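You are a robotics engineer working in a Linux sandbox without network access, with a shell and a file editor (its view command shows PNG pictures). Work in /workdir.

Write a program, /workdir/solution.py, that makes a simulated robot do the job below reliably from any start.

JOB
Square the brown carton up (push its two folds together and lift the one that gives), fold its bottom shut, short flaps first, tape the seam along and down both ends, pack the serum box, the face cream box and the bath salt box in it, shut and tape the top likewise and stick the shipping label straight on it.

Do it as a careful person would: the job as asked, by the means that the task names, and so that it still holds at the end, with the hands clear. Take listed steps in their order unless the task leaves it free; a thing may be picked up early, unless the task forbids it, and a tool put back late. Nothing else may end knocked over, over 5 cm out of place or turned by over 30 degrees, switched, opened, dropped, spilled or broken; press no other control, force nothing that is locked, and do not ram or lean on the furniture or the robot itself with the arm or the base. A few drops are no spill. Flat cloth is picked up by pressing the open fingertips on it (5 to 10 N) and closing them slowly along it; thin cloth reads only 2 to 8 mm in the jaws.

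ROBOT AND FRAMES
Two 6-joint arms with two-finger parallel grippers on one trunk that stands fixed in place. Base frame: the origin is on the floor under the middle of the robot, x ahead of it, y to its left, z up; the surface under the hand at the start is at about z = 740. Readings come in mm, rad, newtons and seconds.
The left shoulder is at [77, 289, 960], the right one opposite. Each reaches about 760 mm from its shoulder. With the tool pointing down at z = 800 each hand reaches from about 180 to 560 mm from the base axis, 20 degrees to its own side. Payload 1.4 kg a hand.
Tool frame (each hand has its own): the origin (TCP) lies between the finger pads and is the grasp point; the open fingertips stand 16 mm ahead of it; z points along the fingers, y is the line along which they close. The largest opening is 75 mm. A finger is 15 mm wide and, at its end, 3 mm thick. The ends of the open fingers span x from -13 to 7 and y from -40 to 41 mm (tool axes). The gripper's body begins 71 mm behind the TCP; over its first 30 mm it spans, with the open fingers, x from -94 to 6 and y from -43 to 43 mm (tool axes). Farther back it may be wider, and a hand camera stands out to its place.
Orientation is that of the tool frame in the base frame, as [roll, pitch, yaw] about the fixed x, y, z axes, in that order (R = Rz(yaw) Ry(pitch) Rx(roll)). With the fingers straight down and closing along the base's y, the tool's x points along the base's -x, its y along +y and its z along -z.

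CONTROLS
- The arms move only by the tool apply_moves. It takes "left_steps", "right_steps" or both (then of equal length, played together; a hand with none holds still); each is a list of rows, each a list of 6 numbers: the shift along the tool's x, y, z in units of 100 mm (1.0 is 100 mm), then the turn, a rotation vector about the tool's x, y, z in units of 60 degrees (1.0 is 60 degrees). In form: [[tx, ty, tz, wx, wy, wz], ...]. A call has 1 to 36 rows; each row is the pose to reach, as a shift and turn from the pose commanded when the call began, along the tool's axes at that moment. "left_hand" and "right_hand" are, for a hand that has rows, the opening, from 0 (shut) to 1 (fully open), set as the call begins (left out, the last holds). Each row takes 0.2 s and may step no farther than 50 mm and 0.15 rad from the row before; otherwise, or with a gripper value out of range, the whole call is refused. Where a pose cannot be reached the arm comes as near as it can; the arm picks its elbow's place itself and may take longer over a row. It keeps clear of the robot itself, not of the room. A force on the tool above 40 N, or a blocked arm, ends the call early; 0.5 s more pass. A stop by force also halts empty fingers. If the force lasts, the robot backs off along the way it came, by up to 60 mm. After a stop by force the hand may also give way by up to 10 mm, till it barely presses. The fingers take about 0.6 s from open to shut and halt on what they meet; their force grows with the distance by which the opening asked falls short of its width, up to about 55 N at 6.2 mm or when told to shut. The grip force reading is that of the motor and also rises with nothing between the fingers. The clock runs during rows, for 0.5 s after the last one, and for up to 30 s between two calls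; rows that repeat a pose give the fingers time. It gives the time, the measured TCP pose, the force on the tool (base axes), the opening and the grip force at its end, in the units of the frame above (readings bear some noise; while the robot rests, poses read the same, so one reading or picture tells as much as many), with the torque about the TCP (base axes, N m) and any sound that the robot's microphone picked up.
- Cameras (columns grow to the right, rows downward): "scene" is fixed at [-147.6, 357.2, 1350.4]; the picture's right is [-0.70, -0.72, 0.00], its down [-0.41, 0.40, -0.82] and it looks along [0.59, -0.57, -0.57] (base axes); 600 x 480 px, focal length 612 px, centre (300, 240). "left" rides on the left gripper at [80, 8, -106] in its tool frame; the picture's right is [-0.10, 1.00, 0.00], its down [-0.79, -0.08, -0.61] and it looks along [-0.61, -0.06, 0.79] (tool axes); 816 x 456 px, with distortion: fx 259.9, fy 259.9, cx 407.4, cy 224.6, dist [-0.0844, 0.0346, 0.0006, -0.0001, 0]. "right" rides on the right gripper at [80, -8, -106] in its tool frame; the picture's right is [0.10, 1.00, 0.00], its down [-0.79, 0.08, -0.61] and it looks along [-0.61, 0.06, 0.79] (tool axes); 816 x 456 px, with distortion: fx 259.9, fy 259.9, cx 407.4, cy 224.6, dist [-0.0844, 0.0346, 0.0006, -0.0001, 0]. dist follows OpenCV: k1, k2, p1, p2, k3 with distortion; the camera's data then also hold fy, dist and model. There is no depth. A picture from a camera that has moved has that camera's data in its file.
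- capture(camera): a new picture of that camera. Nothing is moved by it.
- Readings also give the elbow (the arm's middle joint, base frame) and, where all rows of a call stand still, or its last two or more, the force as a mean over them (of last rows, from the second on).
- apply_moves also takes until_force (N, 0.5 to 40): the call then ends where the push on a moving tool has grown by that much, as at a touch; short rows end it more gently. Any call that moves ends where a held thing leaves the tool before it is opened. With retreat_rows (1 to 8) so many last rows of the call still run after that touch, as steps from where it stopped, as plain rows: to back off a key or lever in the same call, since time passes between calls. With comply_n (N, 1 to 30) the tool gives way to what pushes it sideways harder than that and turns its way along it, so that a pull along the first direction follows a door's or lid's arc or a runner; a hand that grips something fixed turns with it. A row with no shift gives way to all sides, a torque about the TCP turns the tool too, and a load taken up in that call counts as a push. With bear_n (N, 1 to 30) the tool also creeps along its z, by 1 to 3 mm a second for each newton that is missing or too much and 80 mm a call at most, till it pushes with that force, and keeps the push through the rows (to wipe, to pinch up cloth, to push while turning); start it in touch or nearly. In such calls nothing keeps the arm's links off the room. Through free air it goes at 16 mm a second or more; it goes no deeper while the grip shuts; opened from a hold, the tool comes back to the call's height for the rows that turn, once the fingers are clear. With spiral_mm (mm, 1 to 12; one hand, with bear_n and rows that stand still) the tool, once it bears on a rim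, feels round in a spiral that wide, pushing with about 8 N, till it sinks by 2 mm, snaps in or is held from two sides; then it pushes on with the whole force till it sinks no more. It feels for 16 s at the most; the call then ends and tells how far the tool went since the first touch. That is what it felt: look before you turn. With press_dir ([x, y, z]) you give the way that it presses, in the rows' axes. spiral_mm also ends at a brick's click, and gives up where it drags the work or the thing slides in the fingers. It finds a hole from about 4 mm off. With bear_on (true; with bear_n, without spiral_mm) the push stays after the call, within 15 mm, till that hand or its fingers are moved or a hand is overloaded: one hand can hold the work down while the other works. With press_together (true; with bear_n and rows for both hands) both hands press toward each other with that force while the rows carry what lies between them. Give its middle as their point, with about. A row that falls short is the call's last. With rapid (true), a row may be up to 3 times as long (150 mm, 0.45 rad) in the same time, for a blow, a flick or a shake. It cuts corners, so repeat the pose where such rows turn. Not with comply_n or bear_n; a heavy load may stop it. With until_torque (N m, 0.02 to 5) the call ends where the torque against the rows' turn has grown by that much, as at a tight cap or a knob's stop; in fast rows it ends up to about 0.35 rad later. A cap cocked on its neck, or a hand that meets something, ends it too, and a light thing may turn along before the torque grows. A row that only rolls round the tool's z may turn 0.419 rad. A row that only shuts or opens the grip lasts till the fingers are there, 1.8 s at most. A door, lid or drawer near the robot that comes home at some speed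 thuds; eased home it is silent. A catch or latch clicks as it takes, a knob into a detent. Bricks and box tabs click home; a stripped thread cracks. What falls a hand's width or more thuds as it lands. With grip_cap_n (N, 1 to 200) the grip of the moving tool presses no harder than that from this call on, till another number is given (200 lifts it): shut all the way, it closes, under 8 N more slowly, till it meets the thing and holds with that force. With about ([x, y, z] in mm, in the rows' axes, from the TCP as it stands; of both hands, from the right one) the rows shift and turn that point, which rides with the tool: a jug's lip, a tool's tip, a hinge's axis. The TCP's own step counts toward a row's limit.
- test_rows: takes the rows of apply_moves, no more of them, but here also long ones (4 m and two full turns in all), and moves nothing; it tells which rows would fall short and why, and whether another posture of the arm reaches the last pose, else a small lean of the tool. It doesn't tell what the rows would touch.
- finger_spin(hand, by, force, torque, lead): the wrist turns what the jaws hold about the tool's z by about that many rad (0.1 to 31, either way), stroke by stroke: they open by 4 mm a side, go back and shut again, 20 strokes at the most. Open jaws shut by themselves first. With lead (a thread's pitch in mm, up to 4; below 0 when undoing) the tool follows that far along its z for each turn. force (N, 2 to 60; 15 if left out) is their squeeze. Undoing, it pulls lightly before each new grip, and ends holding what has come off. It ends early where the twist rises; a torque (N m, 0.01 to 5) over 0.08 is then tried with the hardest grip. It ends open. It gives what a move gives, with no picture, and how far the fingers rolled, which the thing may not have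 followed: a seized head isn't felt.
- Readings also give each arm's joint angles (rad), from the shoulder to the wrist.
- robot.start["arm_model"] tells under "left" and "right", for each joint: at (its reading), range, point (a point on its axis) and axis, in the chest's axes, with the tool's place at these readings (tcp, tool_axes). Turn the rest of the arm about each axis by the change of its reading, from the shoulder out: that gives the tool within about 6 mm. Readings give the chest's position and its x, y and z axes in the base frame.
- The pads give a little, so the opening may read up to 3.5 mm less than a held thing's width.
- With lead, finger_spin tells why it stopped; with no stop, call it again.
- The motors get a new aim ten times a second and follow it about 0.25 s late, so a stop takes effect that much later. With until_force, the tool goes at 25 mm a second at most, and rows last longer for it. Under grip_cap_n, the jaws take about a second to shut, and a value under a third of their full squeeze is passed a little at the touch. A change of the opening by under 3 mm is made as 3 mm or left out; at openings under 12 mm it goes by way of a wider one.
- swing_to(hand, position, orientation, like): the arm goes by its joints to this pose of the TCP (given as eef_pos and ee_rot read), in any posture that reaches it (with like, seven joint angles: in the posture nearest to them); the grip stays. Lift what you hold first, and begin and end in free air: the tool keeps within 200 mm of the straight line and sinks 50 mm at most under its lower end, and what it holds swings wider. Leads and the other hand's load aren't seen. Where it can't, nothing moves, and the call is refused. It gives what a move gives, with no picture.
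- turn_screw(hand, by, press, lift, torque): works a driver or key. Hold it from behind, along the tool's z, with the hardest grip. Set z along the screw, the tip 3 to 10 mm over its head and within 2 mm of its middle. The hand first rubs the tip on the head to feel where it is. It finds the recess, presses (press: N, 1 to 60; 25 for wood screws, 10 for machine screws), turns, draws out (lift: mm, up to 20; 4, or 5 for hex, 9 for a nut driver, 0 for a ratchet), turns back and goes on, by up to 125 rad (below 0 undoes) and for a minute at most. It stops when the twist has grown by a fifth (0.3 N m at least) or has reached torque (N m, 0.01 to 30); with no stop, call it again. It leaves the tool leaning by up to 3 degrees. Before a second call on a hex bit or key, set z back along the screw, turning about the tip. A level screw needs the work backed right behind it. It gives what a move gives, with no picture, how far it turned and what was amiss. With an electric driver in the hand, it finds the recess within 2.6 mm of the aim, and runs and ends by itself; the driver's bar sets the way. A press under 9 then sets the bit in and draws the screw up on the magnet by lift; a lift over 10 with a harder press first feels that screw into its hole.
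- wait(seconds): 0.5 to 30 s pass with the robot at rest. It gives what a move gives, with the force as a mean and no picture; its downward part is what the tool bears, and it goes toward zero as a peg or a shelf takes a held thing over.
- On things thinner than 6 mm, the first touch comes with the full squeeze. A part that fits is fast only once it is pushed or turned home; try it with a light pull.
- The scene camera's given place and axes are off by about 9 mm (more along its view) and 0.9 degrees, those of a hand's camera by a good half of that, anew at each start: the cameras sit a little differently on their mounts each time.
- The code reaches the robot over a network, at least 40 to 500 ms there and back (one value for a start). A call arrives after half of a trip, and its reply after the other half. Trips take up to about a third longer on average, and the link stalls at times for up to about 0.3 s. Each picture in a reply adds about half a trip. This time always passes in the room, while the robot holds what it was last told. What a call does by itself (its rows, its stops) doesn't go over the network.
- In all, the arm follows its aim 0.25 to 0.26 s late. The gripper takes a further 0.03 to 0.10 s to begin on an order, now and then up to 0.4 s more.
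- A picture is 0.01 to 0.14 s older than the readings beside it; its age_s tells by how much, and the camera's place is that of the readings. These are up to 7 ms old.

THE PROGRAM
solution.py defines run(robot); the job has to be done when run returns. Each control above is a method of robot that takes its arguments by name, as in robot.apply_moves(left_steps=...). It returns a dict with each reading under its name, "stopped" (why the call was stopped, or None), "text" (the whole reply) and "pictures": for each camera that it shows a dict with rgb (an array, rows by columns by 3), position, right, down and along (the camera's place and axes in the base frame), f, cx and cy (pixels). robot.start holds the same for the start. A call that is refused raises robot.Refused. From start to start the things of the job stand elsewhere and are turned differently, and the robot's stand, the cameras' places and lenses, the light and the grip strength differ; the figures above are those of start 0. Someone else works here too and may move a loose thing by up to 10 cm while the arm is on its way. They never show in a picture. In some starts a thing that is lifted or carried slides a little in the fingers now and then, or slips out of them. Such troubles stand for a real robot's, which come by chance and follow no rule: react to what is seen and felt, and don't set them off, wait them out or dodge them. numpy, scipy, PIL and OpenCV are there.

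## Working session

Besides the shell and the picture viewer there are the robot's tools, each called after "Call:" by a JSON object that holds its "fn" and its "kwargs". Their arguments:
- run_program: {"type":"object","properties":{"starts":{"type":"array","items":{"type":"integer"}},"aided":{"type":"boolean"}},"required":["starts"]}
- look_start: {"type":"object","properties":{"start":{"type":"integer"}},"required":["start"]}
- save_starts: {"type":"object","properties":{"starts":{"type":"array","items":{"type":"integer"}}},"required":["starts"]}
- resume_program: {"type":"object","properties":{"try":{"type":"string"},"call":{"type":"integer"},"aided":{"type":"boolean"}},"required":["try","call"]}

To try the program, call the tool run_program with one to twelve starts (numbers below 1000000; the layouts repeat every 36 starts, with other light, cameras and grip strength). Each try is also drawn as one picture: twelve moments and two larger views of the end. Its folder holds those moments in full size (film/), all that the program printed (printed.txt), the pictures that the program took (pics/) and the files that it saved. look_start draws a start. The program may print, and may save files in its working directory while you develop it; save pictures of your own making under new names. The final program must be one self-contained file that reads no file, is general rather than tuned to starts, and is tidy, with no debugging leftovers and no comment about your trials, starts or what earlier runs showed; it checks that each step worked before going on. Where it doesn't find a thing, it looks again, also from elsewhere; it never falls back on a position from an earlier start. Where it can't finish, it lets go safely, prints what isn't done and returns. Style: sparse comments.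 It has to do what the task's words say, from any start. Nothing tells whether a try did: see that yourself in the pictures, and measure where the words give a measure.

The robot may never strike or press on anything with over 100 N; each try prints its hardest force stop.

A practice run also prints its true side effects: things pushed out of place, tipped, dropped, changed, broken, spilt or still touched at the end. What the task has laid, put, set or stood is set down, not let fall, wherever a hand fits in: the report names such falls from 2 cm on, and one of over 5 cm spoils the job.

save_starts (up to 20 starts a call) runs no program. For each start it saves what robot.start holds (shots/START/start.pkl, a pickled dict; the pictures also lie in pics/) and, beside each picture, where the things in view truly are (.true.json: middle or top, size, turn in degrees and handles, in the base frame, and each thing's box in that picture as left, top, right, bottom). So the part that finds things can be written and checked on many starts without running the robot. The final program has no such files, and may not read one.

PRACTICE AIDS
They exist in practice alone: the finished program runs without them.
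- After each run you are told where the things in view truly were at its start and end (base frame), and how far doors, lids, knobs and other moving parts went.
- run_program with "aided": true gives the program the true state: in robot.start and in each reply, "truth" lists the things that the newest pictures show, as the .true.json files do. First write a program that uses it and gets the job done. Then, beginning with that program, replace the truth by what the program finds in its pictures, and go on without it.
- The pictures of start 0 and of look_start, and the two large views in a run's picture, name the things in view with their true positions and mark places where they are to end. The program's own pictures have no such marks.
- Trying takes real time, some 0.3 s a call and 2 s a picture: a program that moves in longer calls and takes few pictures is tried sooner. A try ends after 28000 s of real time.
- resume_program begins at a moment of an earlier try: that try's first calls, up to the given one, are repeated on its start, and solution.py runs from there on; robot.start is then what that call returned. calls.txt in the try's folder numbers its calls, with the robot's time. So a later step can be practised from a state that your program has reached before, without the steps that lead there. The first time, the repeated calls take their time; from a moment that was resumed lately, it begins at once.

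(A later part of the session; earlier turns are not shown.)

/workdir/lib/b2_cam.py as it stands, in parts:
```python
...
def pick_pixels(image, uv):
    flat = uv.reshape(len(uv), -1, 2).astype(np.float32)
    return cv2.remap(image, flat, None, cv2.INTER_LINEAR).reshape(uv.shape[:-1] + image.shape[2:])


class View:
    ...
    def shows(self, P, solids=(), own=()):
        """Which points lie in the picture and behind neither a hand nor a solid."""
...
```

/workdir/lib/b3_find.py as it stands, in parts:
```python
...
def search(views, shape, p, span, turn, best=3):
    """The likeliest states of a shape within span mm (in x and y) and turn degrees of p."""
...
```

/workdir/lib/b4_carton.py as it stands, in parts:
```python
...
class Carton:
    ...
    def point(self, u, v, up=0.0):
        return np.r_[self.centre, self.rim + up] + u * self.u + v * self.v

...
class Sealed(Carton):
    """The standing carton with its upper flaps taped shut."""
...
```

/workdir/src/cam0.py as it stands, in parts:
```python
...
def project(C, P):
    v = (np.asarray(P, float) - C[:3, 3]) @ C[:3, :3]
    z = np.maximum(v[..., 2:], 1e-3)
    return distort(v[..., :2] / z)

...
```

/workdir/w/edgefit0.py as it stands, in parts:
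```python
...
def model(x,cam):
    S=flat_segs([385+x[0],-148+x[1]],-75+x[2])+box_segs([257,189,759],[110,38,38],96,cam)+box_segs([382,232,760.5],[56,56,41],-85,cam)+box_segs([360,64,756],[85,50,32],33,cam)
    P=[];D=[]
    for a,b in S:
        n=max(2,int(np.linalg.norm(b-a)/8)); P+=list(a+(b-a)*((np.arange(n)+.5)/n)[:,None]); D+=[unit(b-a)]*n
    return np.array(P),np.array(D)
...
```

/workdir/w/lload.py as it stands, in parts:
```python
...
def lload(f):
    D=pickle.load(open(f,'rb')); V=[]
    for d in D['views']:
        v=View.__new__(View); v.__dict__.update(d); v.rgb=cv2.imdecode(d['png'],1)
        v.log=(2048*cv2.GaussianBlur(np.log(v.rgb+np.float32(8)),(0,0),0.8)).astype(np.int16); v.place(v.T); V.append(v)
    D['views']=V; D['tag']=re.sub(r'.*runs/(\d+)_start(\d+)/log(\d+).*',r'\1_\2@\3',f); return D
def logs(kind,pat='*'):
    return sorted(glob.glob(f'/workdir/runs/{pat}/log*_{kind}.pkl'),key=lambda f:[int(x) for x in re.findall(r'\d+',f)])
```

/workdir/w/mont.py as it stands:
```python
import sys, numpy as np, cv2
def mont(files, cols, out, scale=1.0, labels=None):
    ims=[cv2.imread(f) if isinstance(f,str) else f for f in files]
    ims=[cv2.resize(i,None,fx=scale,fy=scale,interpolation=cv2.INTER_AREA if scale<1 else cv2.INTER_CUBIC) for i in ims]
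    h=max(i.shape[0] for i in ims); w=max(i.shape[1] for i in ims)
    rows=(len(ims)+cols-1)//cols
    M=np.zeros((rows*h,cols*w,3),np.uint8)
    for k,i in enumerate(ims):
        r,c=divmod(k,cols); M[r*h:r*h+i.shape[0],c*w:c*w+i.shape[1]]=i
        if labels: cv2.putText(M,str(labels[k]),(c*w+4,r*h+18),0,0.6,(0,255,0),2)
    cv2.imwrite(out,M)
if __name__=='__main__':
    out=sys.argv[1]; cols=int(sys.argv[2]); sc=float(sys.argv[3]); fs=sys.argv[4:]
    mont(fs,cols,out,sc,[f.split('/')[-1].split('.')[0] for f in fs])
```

View /workdir/runs/101_start116/film.png

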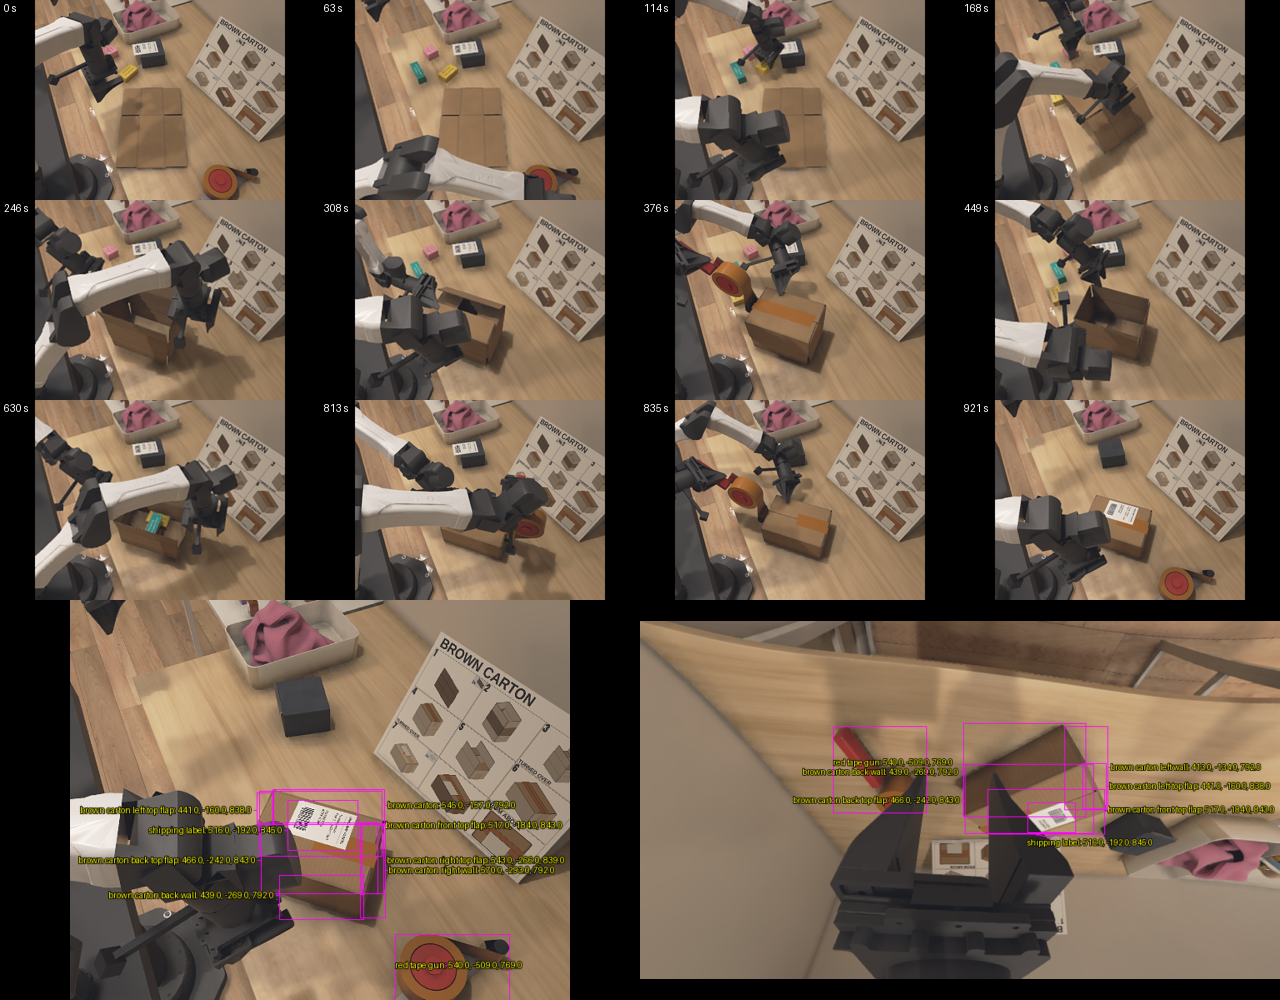

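```bash
cd /workdir/w; cat t_top.py; cat lload.py; ls ../runs/101_start116/*tape* ../runs/101_start112/*tape* ../runs/101_start128/*tape*; ls ../runs/101_start116/pics | tail -32 | tr '\n' ' '
```

```text
from lload import *
ims=[];lab=[]
for f in sys.argv[1:]:
    D=lload('/workdir/runs/'+f); c=Sealed(D['p'],D['carton'].rim)
    for v in D['views'][:2]:
        us,vs=np.arange(-125,125,.5),np.arange(-85,85,.5)
        P=c.point(0,0,1)+us[None,:,None]*c.u-vs[:,None,None]*c.v
        ims.append(cv2.convertScaleAbs(pick_pixels(v.rgb,v.project(P))[...,::-1].copy(),alpha=1.1)); lab.append(f[4:16])
mont(ims,2,'a.png',1.0,lab)
import sys; sys.path.insert(0,'/workdir/lib'); sys.path.insert(0,'/workdir/w')
from dev import *
import glob,re
from vload import draw,crop
from mont import mont
np.set_printoptions(precision=1,suppress=True,linewidth=200)
def lload(f):
    D=pickle.load(open(f,'rb')); V=[]
    for d in D['views']:
        v=View.__new__(View); v.__dict__.update(d); v.rgb=cv2.imdecode(d['png'],1)
        v.log=(2048*cv2.GaussianBlur(np.log(v.rgb+np.float32(8)),(0,0),0.8)).astype(np.int16); v.place(v.T); V.append(v)
    D['views']=V; D['tag']=re.sub(r'.*runs/(\d+)_start(\d+)/log(\d+).*',r'\1_\2@\3',f); return D
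def logs(kind,pat='*'):
    return sorted(glob.glob(f'/workdir/runs/{pat}/log*_{kind}.pkl'),key=lambda f:[int(x) for x in re.findall(r'\d+',f)])
../runs/101_start112/log186_tape.pkl
../runs/101_start112/log224_tape.pkl
../runs/101_start112/log264_tape.pkl
../runs/101_start112/log439_tape.pkl
../runs/101_start116/log183_tape.pkl
../runs/101_start116/log363_tape.pkl
../runs/101_start116/log403_tape.pkl
../runs/101_start128/log191_tape.pkl
../runs/101_start128/log231_tape.pkl
../runs/101_start128/log415_tape.pkl
419_scene.json 419_scene.png 420_right.json 420_right.png 427_scene.json 427_scene.png 428_right.json 428_right.png 430_scene.json 430_scene.png 431_right.json 431_right.png 433_scene.json 433_scene.png 434_right.json 434_right.png 442_right.json 442_right.png 444_left.json 444_left.png 445_right.json 445_right.png 447_left.json 447_left.png 461_left.json 461_left.png 462_right.json 462_right.png 468_right.json 468_right.png 477_right.json 477_right.png 
```

```bash
cd /workdir/w; cat > t_unroll.py <<'E'
from lload import *
def unroll(v,c):
    ss,vs=np.arange(-215,215,.6),np.arange(-80,80,.6)
    u=np.clip(ss,-114,114); down=np.abs(ss)-np.abs(u)
    P=c.point(0,0,1)+u[None,:,None]*c.u-vs[:,None,None]*c.v-down[None,:,None]*Z
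    im=pick_pixels(v.rgb,v.project(P))[...,::-1].copy(); im[~v.shows(P,c.model(c.state)[1])]//=4
    for d in (-164,-114,0,114,164): im[:10,int((d+215)/.6)]=255
    return cv2.convertScaleAbs(im,alpha=1.25)
if __name__=='__main__':
    ims=[];lab=[]
    for f in [f for p in sys.argv[1:] for f in (glob.glob('/workdir/runs/'+p) if 'pkl' in p else logs('tape',p))]:
        D=lload(f); c=Sealed(D['p'],D['carton'].rim)
        for v in D['views'][:2]: ims.append(unroll(v,c)[::2,::2].copy() if 'half' in os.environ else unroll(v,c)); lab.append(D['tag'][4:])
    mont(ims,4 if 'half' in os.environ else 2,'a.png',1.0,lab)
E
python t_unroll.py 101_start116/log363_tape.pkl 101_start116/log403_tape.pkl 101_start112/log186_tape.pkl 101_start128/log191_tape.pkl 101_start128/log231_tape.pkl; ls -la a.png ../a.png
```

```text
-rw-r--r-- 1 agent agent 4773711 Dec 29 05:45 ../a.png
-rw-r--r-- 1 agent agent 1605776 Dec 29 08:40 a.png
```

View /workdir/w/a.png

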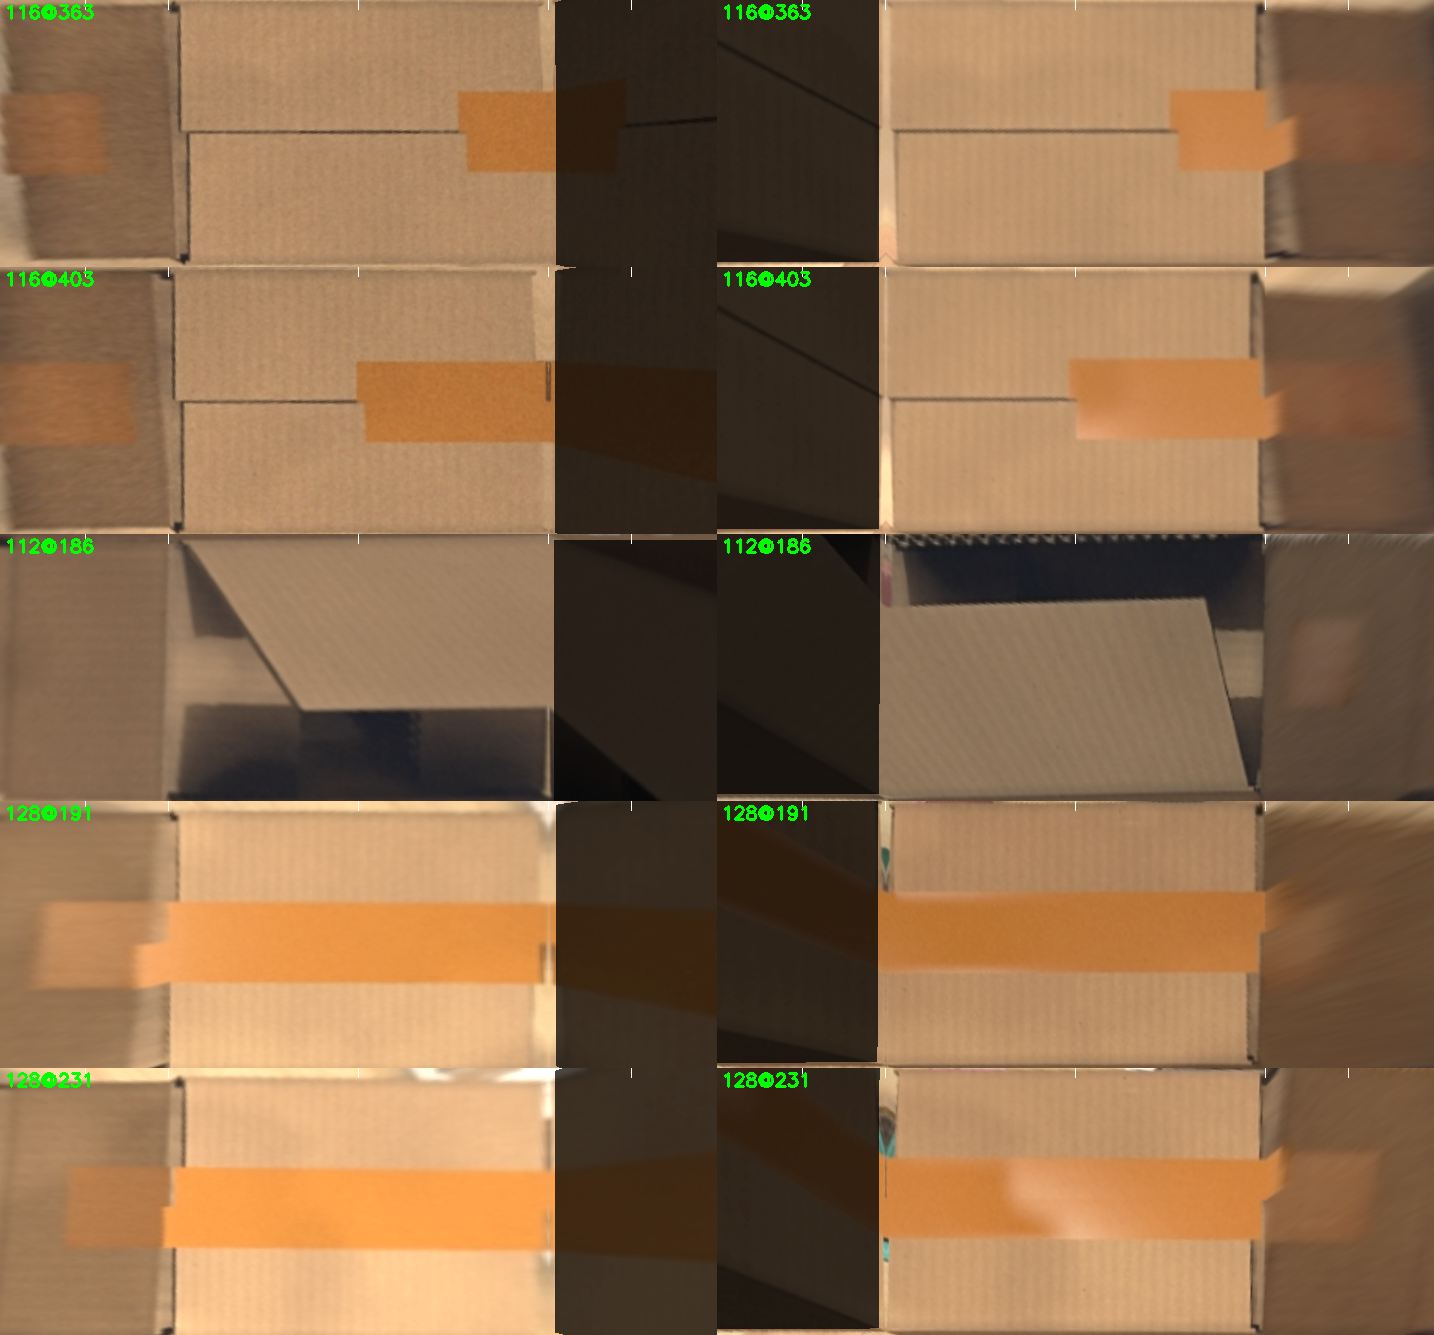

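```bash
cd /workdir; cat > w/lat.py <<'E'
import sys,re,glob,numpy as np
for d in sorted(sum([glob.glob(f'/workdir/runs/{p}_start*') for p in sys.argv[1:]],[])):
    L=open(d+'/log.txt').read().split('\n'); yaw=-45; out=''
    for i,l in enumerate(L):
        m=re.search(r'track \w+ \[(-?\d+), (-?\d+), (-?\d+)',l)
        if m: yaw=int(m[3])
        if ' held | ' in l and 'flap held' not in l:
            if out: print(out)
            out=d.split('/')[-1].replace('_start',':')[4:]+' '+re.search(r'e=(\S+)/',l)[1]
        m=re.search(r'roller (\S+) (\S+) (\S+)',l)
        if m:
            u,v,z=map(int,m.groups()); s='r'*l.count('rip')+'S'*l.count('snap')
            t=re.search(r'truly \[(.*?)\].*gun (?:\(\[(.*?)\])?',L[i+1])
            if t:
                dx,dy,dw=map(int,t[1].split(',')); a=np.radians(yaw); cv=-dx*np.sin(a)+dy*np.cos(a)+u*np.radians(dw); gz=int(t[2].split(',')[2])-29 if t[2] else 0
                out+=f' | {u},{z}: {v}{-gz:+d}{-cv:+.0f}={v-gz-cv:.0f}{s}'
            elif 20<u<100: out+=f' | ov {v}{s}'
        if 'TAPE' in l: out+=' '+l.split('TAPE')[1].replace(' ','')
    print(out)
E
python w/lat.py 101
```

```text
110 [-3,0,-2] | 117,-21: 0-6+1=-5r | ov 1rr | -144,-14: 2-2+1=1rrrrr | -125,-11: -6-1+2=-5r | -123,-77: -3+0+4=1r [1.0,1.0,1.0]
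110 [0,0,-2] | 112,-29: 29-53+2=-22 | 110,-13: 17-54+2=-35 [0.02,0.17,0.0]
110 [-6,4,-2] [0.02,0.17,0.0]
110 [-3,5,-2] | 122,-20: 5-3+4=6rrS | ov 0rr | -139,-14: -1+2+4=5rrrrr | -120,-12: -12+4+6=-2r | -120,-77: -4+4+6=6rrS [1.0,1.0,1.0]
111 [0,-2,-1] | 117,-21: 2-3-1=-2r | ov 2r | -148,-13: 2+2-1=3rrrr | -123,-13: -8+3+1=-4r | -121,-77: 0+3+3=6r [1.0,1.0,1.0]
111 [-2,-3,-1] | 120,-18: 6+0+1=7rrS | ov 0r | -143,-14: 1+6+1=8rrrrr | -124,-13: -8+6+1=-1r | -123,-78: -4+7+1=4rrS [1.0,1.0,1.0]
112 [5,3,1] | 120,-21: 4-3+9=10r | ov 0 | -142,-14: 1+0+13=14S | -117,-9: -14+1+15=2 | -117,-80: -3+3+15=15 [0.07,0.0,0.0]
112 [4,15,-3] | 123,-15: 6-4+23=25 [0.07,0.0,0.67]
112 [4,5,1] | 124,-17: 1-2+4=3r | ov 0r | -139,-15: 0+0+2=2rrrrr | -116,-8: -12+2+6=-4r | -114,-77: -4+2+7=5r [0.83,1.0,1.0]
112 [-2,2,-1] | 124,-20: 6-2-4=0rrS | ov -1rr | -138,-13: 0+2+1=3rrrr | -118,-13: -10+4-0=-6r | -119,-80: -2+4-0=2rrS [1.0,1.0,1.0]
113 [-6,1,-4] | 127,-20: 2-1+0=1r | ov -2rS | -135,-13: -1+3+0=2rrrr | -116,-13: -7+3+1=-3r | -116,-78: -1+5+1=5r [0.95,1.0,1.0]
113 [-6,3,-4] | 125,-23: 2+1-1=2rrS | ov -1rr | -136,-12: 0+7-1=6rrrrr | -118,-12: -8+7-0=-1r | -118,-77: 1+8-1=8rrS [1.0,1.0,1.0]
114 [0,0,0] | 118,-22: 1-5+4=0r | ov 3rS | -142,-13: 2+0-0=2rrrrr | -126,-11: -3+0+4=1r | -126,-77: 1+0+6=7r [0.98,1.0,0.83]
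114 [-1,-1,-2] | 118,-21: 5-5+1=1rrS | ov 0rr | -142,-12: 0+1+1=2rrrrr | -126,-13: -3+1-0=-2r | -127,-77: -1+2-0=1rrS [0.95,1.0,1.0]
116 [1,-3,2] | 119,-23: 1-7+2=-4r | ov 2rS | -142,-13: 2-1+2=3rrrrr | -122,-11: -5-2+3=-4r | -122,-77: 2+0+4=6r [0.9,1.0,1.0]
116 [-1,-1,0] | 120,-21: 4-6-1=-3rrS | ov 1r [0.24,0.17,1.0]
116 [-15,1,0] | 128,-21: 2-5-4=-7rrS | ov 1rS | -135,-13: 0+0-9=-9rrS | -115,-12: -8+0-9=-17 | -115,-77: 0+2-9=-7rrS [0.52,0.67,1.0]
123 [-3,0,-1] | 120,-21: 1-6+0=-5r | ov 3rr | -141,-13: 0-1+1=-0rrrrr | -123,-11: -6-2+4=-4r | -123,-77: 0-1+4=3r [0.93,1.0,1.0]
123 [-4,0,-2] | 120,-20: 5-5+1=1rrS | ov 1rr | -142,-13: 1+0+1=2rrrrr | -126,-12: -6+0+1=-5r | -125,-78: -1+1+1=1rrS [0.86,1.0,1.0]
128 [2,-3,0] | 122,-21: 4-6+1=-1r | ov -1rr | -141,-13: 1+1+1=3rrrr | -119,-13: -9+2+1=-6r | -118,-79: -3+2+3=2r [1.0,1.0,0.33]
128 [-13,3,-1] | 124,-17: 3-5-4=-6r | ov 0rr | -139,-13: 1+1-8=-6rrrr | -118,-13: -8+1-5=-12r | -116,-78: -3+1-5=-7r [1.0,1.0,1.0]
128 [-2,-2,-1] | 121,-21: 6-6+1=1rrS | ov 0rr | -139,-14: 0+1+1=2rrrr | -122,-14: -8+2+1=-5r | -123,-80: -1+3+1=3rrS [0.79,1.0,1.0]
131 [-1,1,-3] | 122,-23: 0-3-0=-3r | ov 0rr | -141,-12: 1+3-0=4rrrr | -121,-11: -7+3+1=-3r | -119,-78: -3+3+2=2r [1.0,1.0,1.0]
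131 [-3,2,-3] | 122,-20: 5-3+1=3rrS | ov -2rr | -139,-12: 1+2+1=4rrrr | -121,-14: -9+3+1=-5r | -121,-79: -4+3+1=-0rrS [0.93,1.0,1.0]
137 [-2,0,-2] | 121,-18: 5-1+1=5rr | ov -2rS | -139,-13: 0+4+2=6rrrr | -120,-10: -10+4+3=-3r | -120,-78: -2+5+3=6r [0.88,1.0,1.0]
137 [-4,2,-3] | 120,-21: 4-1-1=2rrS | ov -2rS | -142,-12: 1+3-1=3rrrrr | -121,-11: -9+5+1=-3r | -120,-79: -1+6+1=6rrS [0.9,1.0,0.83]
148 [1,-4,-2] | 119,-21: 4-5-1=-2r | ov -2rr | -143,-13: 1-2-1=-2rrrr | -123,-11: -9-1+0=-10r | -121,-79: -4+1+1=-2r [0.88,1.0,0.83]
148 [0,5,-2] | 119,-19: 7-2-4=1rrS | ov -1rS | -141,-15: 0+1+1=2rrrr | -122,-13: -11+2-0=-9r | -122,-79: -4+4-0=-0rrS [0.98,1.0,0.67]
149 [-3,6,-10] | 120,-21: 2-16+5=-9r | ov 1rr | -142,-12: 1-7+1=-5rrrrr | -120,-11: -8-7+1=-14 | -118,-79: -2-5+1=-6r [0.94,1.0,1.0]
149 [-6,1,-9] | 118,-20: 5-12+5=-2rrS | ov 0rr | -145,-14: -3-3+5=-1rrrr | -125,-12: -10-3+4=-9r | -126,-78: -1-1+4=2rrS [1.0,1.0,1.0]
```

```bash
cd /workdir; wc -l lib/*.py; cat lib/d_tape.py
```

```text
   226 lib/a_geom.py
   197 lib/b2_cam.py
   255 lib/b3_find.py
   169 lib/b4_carton.py
   201 lib/b5_look.py
   356 lib/b_motion.py
   180 lib/c_flaps.py
   236 lib/d_tape.py
   145 lib/dev.py
   136 lib/f_turn.py
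   202 lib/g_pack.py
   218 lib/h_square.py
    89 lib/i_label.py
    53 lib/j_job.py
  2663 total
from c_flaps import *


# ---------------------------------------------------------------- the tape gun

ROLLER = np.array([141.5, -50.5, 29.0])
GUN_BALLS = np.array([[141.5, -50.5, 29, 24], [118, -26, 29, 26], [-45, -17, 29, 21], [-90, -17, 29, 21], [-138, -17, 29, 21]] +
                     [[*(26 * heading(a) + [36.5, 9, 29]), 32] for a in range(0, 360, 72)])
# The roller's way in legs of (along the carton, height over the rim, pitch of the handle, push along, push down).
TAPE_RUN = dict(near=[(160, -70, 85, 0, 0)],
                start=[(131, -69, 85, 0, 0), (125.5, -68, 85, -4, 0), (125.5, -66, 85, -5, -0.5)],
                up=[(125.5, -22, 85, -5, -1)],
                over=[(125.5, -10, 85, -1.5, -1), (125, 7, 85, -1, -1), (120, 20, 85, -0.5, -0.5), (108, 20, 85, -0.5, 0), (99, 16, 85, -0.5, 1),
                      (88, 14, 85, -0.5, 4), (72, 14, 86, -0.5, 6.5), (45, 15, 88, -0.5, 8)],
                along=[(5, 15, 78, 0, 8), (-30, 15, 68, 0, 8), (-65, 15, 54, 0, 8), (-100, 15, 42, 0, 7), (-110, 15, 40, 0, 5), (-120, 15, 39, -1, 2.5),
                       (-133, 13, 38, -1, 0), (-134, -10, 37, 0, 0)],
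                end=[(-125.5, -12, 37, 3, 0.5), (-125.5, -15, 37, 5, 0.5)],
                down=[(-125.5, -78, 37, 5, 0.5)],
                cut=[(-125.5, -79, 45, 5, 0.5), (-125.5, -73, 53, 4, 0), (-140, -62, 55, 0, 0), (-165, -45, 55, 0, 0), (-170, 25, 60, 0, 0)])


def gun_grasp(flipped=1, along=-55.0, tilt=25.0, lean=0.0):
    return pose(np.multiply.outer(along, X) + [0, -17, 22], rot(X, lean) @ rot(Y, -tilt) @ frame(-Z, -X) @ rot(Z, 180 * flipped))


def moved_balls(T, balls):
    points = T[..., None, :3, 3] + spun(T[..., None, :, :], balls[:, :3])
    return np.concatenate([points, np.broadcast_to(balls[:, 3:], points.shape[:-1] + (1,))], -1)


TAPING = gun_grasp()
HOLDING, BACKING = 12.5, 2.5
CARRYING = grid_of((0, 1), (-55, -80), (0, 15, 30), (0, -12, -24))


class Taper(Folder):
    def carry_ways(self, places):
        """Ways to grasp the gun where it lies and to let it go at each of the places."""
        up, down = placed(self.places["gun"]) @ gun_grasp(*CARRYING.T), placed(places)[:, None] @ gun_grasp(*CARRYING.T[:3])
        T = np.stack(np.broadcast_arrays(up, down), 2).reshape(-1, 2, 4, 4)
        w = Ways(self.right, np.concatenate([T, T @ pose([0, 0, -70])], 1), 46, len(T))
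        w.bonus = -0.5 * np.abs(dot(w.T[:, 0, :3, 2], heading(self.places["gun"][2])) - 0.2) + 0.04 * CARRYING[w.index % len(CARRYING), 3]
        return w.clear("room", self.things("gun", "flat carton"), 20)

    def parking(self):
        """A place for the gun, away from the work, where the hand can take it the way that it tapes."""
        now = self.places["gun"]
        P = grid_of(np.arange(max(self.edge + 75, 330), 540, 30), np.arange(min(now[1] - 80, -620), -520, 30), range(0, 80, 10))
        T = placed(P) @ TAPING
        w = Ways(self.right, np.stack([T, T @ pose([0, 0, -70])], 1), 46, len(P)).clear("room", self.things("gun", "flat carton"), 20)
        balls = moved_balls(placed(P), GUN_BALLS)
        margin = np.min([w.by_group(len(P), 1), self.carry_ways(P).by_group(len(P), len(CARRYING)), clearance(balls, self.things("gun")) / 20], 0)
        best = np.argmax(np.minimum(margin, 1.1) - 0.002 * np.maximum((balls[..., 1] + balls[..., 3]).max(1), -640) + 0.05 * np.minimum(margin, 2))
        trace('parking', P[best], margin[best])  #D
        return P[best]

    def return_gun(self):
        """Puts the gun back where it lay, or as near to there as the hand reaches."""
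        steps = grid_of((0, -14, -26), (0, 14, 26), (0, -9, -18, 9))
        steps = steps[np.linalg.norm(steps[:, :2], axis=1) < 32]
        margin = self.carry_ways(self.gun_home + steps).by_group(len(steps), len(CARRYING))
        self.move_gun(self.gun_home + steps[np.argmax(np.minimum(margin, 0.8) - np.linalg.norm(steps, axis=1) / 100)])

    def take_gun(self, *style):
        grasp, at = gun_grasp(*style[:3]), lambda: placed(self.places["gun"]) @ gun_grasp(*style)
        self.approach("gun", lambda: self.reach("right", at() @ pose([0, 0, -70]), 46), ["right"], 18)
        T, D = at(), inv(grasp)
        self.go(mm=20, right=[T @ pose([0, 0, -45]), T])
        width = self.grip("right", 200, 3)
        self.show('gun gripped')  #D
        if not 15 < width < 28:
            raise Failed("the gun is not in the hand")
        self.grasp, self.gun_place = grasp, self.places.pop("gun")
        self.right.hold(moved_balls(D, GUN_BALLS), 4.2, put(D, [10, 0, 25]), put(D, ROLLER))
        self.right.width = 24.0
        self.go(mm=25, right=shifted(T, 80 * Z))

    def put_gun(self, place):
        T = placed(place) @ self.grasp
        self.travel(self.around(), right=shifted(T, 70 * Z))
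        self.go(mm=14, hold=1, right=[shifted(T, 12 * Z), (T, -2 * Z)])
        self.right.release()
        self.places["gun"] = place
        self.go(rows=2, right=T)
        self.go(grips=dict(right=46), hold=2)
        self.go(right=T @ pose([0, 0, -70]))

    def drop_check(self):
        """After a mishap with the gun: lays it down, or finds it if it has left the hand."""
        if len(self.right.held) and self.right.opening > 15:
            return self.put_gun(self.gun_place)
        if len(self.right.held):
            gun = self.right.at @ inv(self.grasp)
            self.places["gun"] = np.r_[gun[:2, 3], bearing(gun[:3, 0])]
            self.right.release()
            self.withdraw()
        self.locate("gun")

    def move_gun(self, place):
        def act():
            w = self.carry_ways(place[None])
            w.best()
            self.take_gun(*CARRYING[w.index[0]])
            self.put_gun(place)

        def review():
            if len(self.right.held) or not self.glimpse("gun", "right"):
                self.drop_check()

        there = lambda p: np.linalg.norm(p[:2] - place[:2]) < 18 and abs(wrap(p[2] - place[2])) < 7
        self.persist(act, review, lambda: there(self.places["gun"]))

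    def off_the_run(self, w, key, push, run):
        """Scores the left hand's ways by their push and their distance from the gun and from the right arm."""
        T, forces = (np.array(part) for part in zip(*run))
        w.pressing(push, [key])
        told = self.left.told(w.T[:, key], self.left.bearable(w.T[:, key], push))
        w.margins["arm"] = (np.min([ball_gap(told, one) for one in self.right.told(T, forces)], 0) - 36) / 18
        balls = w.balls[:, key].copy()
        balls[:, -3:, 3] += [20, 40, 40]
        w.margins["gun"] = (np.min([ball_gap(balls, one) for one in moved_balls(T @ inv(TAPING), GUN_BALLS)], 0) - 5) / 22
        return w.clear("room", self.room(), 25)

    def hold_ways(self, c, run):
        """Where the left hand can press both long flaps down, a finger on each."""
        flip, lean, side, twist, back = grid_of((1, -1), (20, 30, 36, 42, 44), (-6, 0, 6), (-12, 0, 12), (0, 7, 14 if c.rim == ON_FLAPS else 22)).T
        R = rot(Z, twist) @ rot(-c.v, lean) @ rot(c.u, side) @ frame(-Z, flip[:, None] * c.u)
        w = Ways(self.left, pose(c.point(-68, 0) + np.array([62, 20, 4])[:, None] * Z - (R @ TIP + back[:, None] * c.u)[:, None], R[:, None]), 38)
        w.bonus -= (0.04 * np.abs(side) + 0.02 * np.abs(twist) + 0.015 * lean + 0.1 * np.maximum(lean - 42, 0) + 0.012 * back)[w.index]
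        w.margins["reach"] += 0.4
        return self.off_the_run(w, 2, BACKING * c.u - HOLDING * Z, run["start"] + run["up"] + run["over"])

    def beside_ways(self, c, run):
        """Where the left hand can press on the far flap while the gun passes."""
        spots = [c.point(u, v, 3)[None] for u in (-45, -15, 15) for v in (50, 58)]
        w = Ways(self.left, np.concatenate([fingertip_paths(p, Z[None], facing=0.45) for p in spots]), 0.0, 2000)
        w.bonus += -0.5 * w.T[:, 0, 2, 2] - 0.003 * np.abs((w.T[:, 0, :3, 3] - c.point(0, 0)) @ c.u)
        return self.off_the_run(w.slope([c.flap("B", 90)], [0]), 0, -HOLDING * Z, run["over"][-1:] + run["along"] + run["down"] + run["cut"])

    def tape_margin(self, c):
        run = self.tape_run(c)
        reach = self.right.solve(np.array([T for leg in run.values() for T, _ in leg]))[1].min()
        return min(reach / 0.4, self.hold_ways(c, run).margin(), self.beside_ways(c, run).margin() - 0.25)

    def tape_run(self, c):
        def key(u, up, pitch, along, down):
            R = frame(-c.v, np.cos(np.radians(pitch)) * c.u - np.sin(np.radians(pitch)) * Z)
            return pose(c.point(u, 0, up - 1) - R @ ROLLER, R) @ TAPING, along * c.u - down * Z

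        return {name: [key(*k) for k in leg] for name, leg in TAPE_RUN.items()}

    def lay_tape(self):
        """While the left hand holds the flaps shut, the gun rolls up one end wall, along the seam and down the other."""
        c = self.carton
        run = self.tape_run(c)
        (above, halfway, down), (press,) = self.hold_ways(c, run).best(), self.beside_ways(c, run).best()
        self.approach_carton(lambda: self.travel(self.around(), dict(left=75), left=above), ["left"])
        self.go(mm=10, left=[(blend(above, halfway, 0.5), NO_FORCE), (halfway, -7 * Z)])
        self.show('halfway')  #D
        push, waiting = self.left.bearable(down, BACKING * c.u - HOLDING * Z), self.right.goal
        for share in (1.0, 0.9, 0.8):
            with contextlib.suppress(Stopped):
                self.go(rows=3, grips=dict(left=36), left=(down, share * push), right=waiting)
                break
        self.show('held')  #D
        if self.left.at[2, 3] > down[2, 3] + 12:
            raise Failed("the flaps do not go down")
        self.carton = Sealed(c.state, c.rim)
        self.travel(self.around(), right=run["near"][0][0])
        self.roll(run["near"])
        aside = self.roll(run["start"])[1] @ c.u * c.u
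        if abs(aside @ c.u) > 22:
            raise Failed("the carton is not where the roller meets it")
        if "rip" not in self.roll(run["up"], aside)[0]:
            raise Failed("the tape does not take")
        heard, behind = self.roll(run["over"], aside)
        if behind @ c.u > 50:
            heard, behind = self.roll(run["over"], aside + 8 * Z)
        if behind @ c.u > 50:
            raise Failed("the roller does not get over the edge")
        self.go(mm=14, left=[down, shifted(down, 30 * Z)])
        self.go(grips=dict(left=0), left=shifted(press, 30 * Z))
        self.go(mm=12, rows=3, left=[press, (press, self.left.bearable(press, -HOLDING * Z))])
        self.show('beside')  #D
        aside -= self.roll(run["along"], aside)[1] * Z
        aside += self.roll(run["end"], aside)[1] @ c.u * c.u
        self.rolled_down = "rip" in self.roll(run["down"], aside)[0] and "rip" in heard
        self.roll(run["cut"], aside)
        self.go(left=[press, shifted(press, 35 * Z)])

    def roll(self, leg, aside=0.0):
        """Runs a leg of the roller's way. Gives what was heard, and how far the roller ends from its aim."""
        self.heard = ""
        self.go(mm=10, right=[(shifted(T, aside), force) for T, force in leg])
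        self.roller(self.heard)  #D
        return self.heard, put(self.right.at, self.right.lever) - put(self.right.goal, self.right.lever)

    def check_tape(self):
        """Looks whether the flaps are shut, and how far the tape runs."""
        rim, creased = self.carton.rim, dict(L=90, R=90, F=48, B=48)
        views = self.track(Carton(self.carton.state, rim, **creased), rise=50, swings=(0, 100))
        self.carton = follow(views, Sealed(self.carton.state, rim), 15, 4)[0]
        seam, *ends = self.carton.tape_shares(views)
        self.tape_seen(views, seam, ends)  #D
        self.taped = not any(share < 0.45 for share in (seam, *ends)) and (self.rolled_down or seam > 0.75 and ends[0] > 0.6)
        if not seam > 0.15:
            self.carton = follow(views, Carton(self.carton.state, rim, **creased), 15, 4)[0]

    def tape(self):
        def act():
            if not len(self.right.held):
                if not self.folded("FB", 72):
                    self.centre(self.tape_margin)
                T = placed(self.places["gun"]) @ TAPING
                if self.right.solve(np.array([T, T @ pose([0, 0, -70])]))[1].min() < 0.08:
                    self.move_gun(self.parking())
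                self.take_gun()
            self.lay_tape()
            self.put_gun(self.gun_place)

        def review():
            if len(self.right.held) or not self.glimpse("gun", "right"):
                self.back_off()
                self.drop_check()
            self.check_tape()

        self.taped = self.rolled_down = False
        self.persist(act, review, lambda: self.taped)

    def back_off(self):
        """Takes the gun off the carton, or else straight up."""
        if len(self.right.held) and self.right.opening > 15:
            at = self.right.at
            off = put(at, self.right.lever) - self.carton.point(0, 0, -150) if self.carton else 999 * Z
            with contextlib.suppress(Stopped):
                self.go(mm=12, right=[at, shifted(at, 45 * unit(off) if np.linalg.norm(off[:2]) < 190 else 20 * Z)])
```

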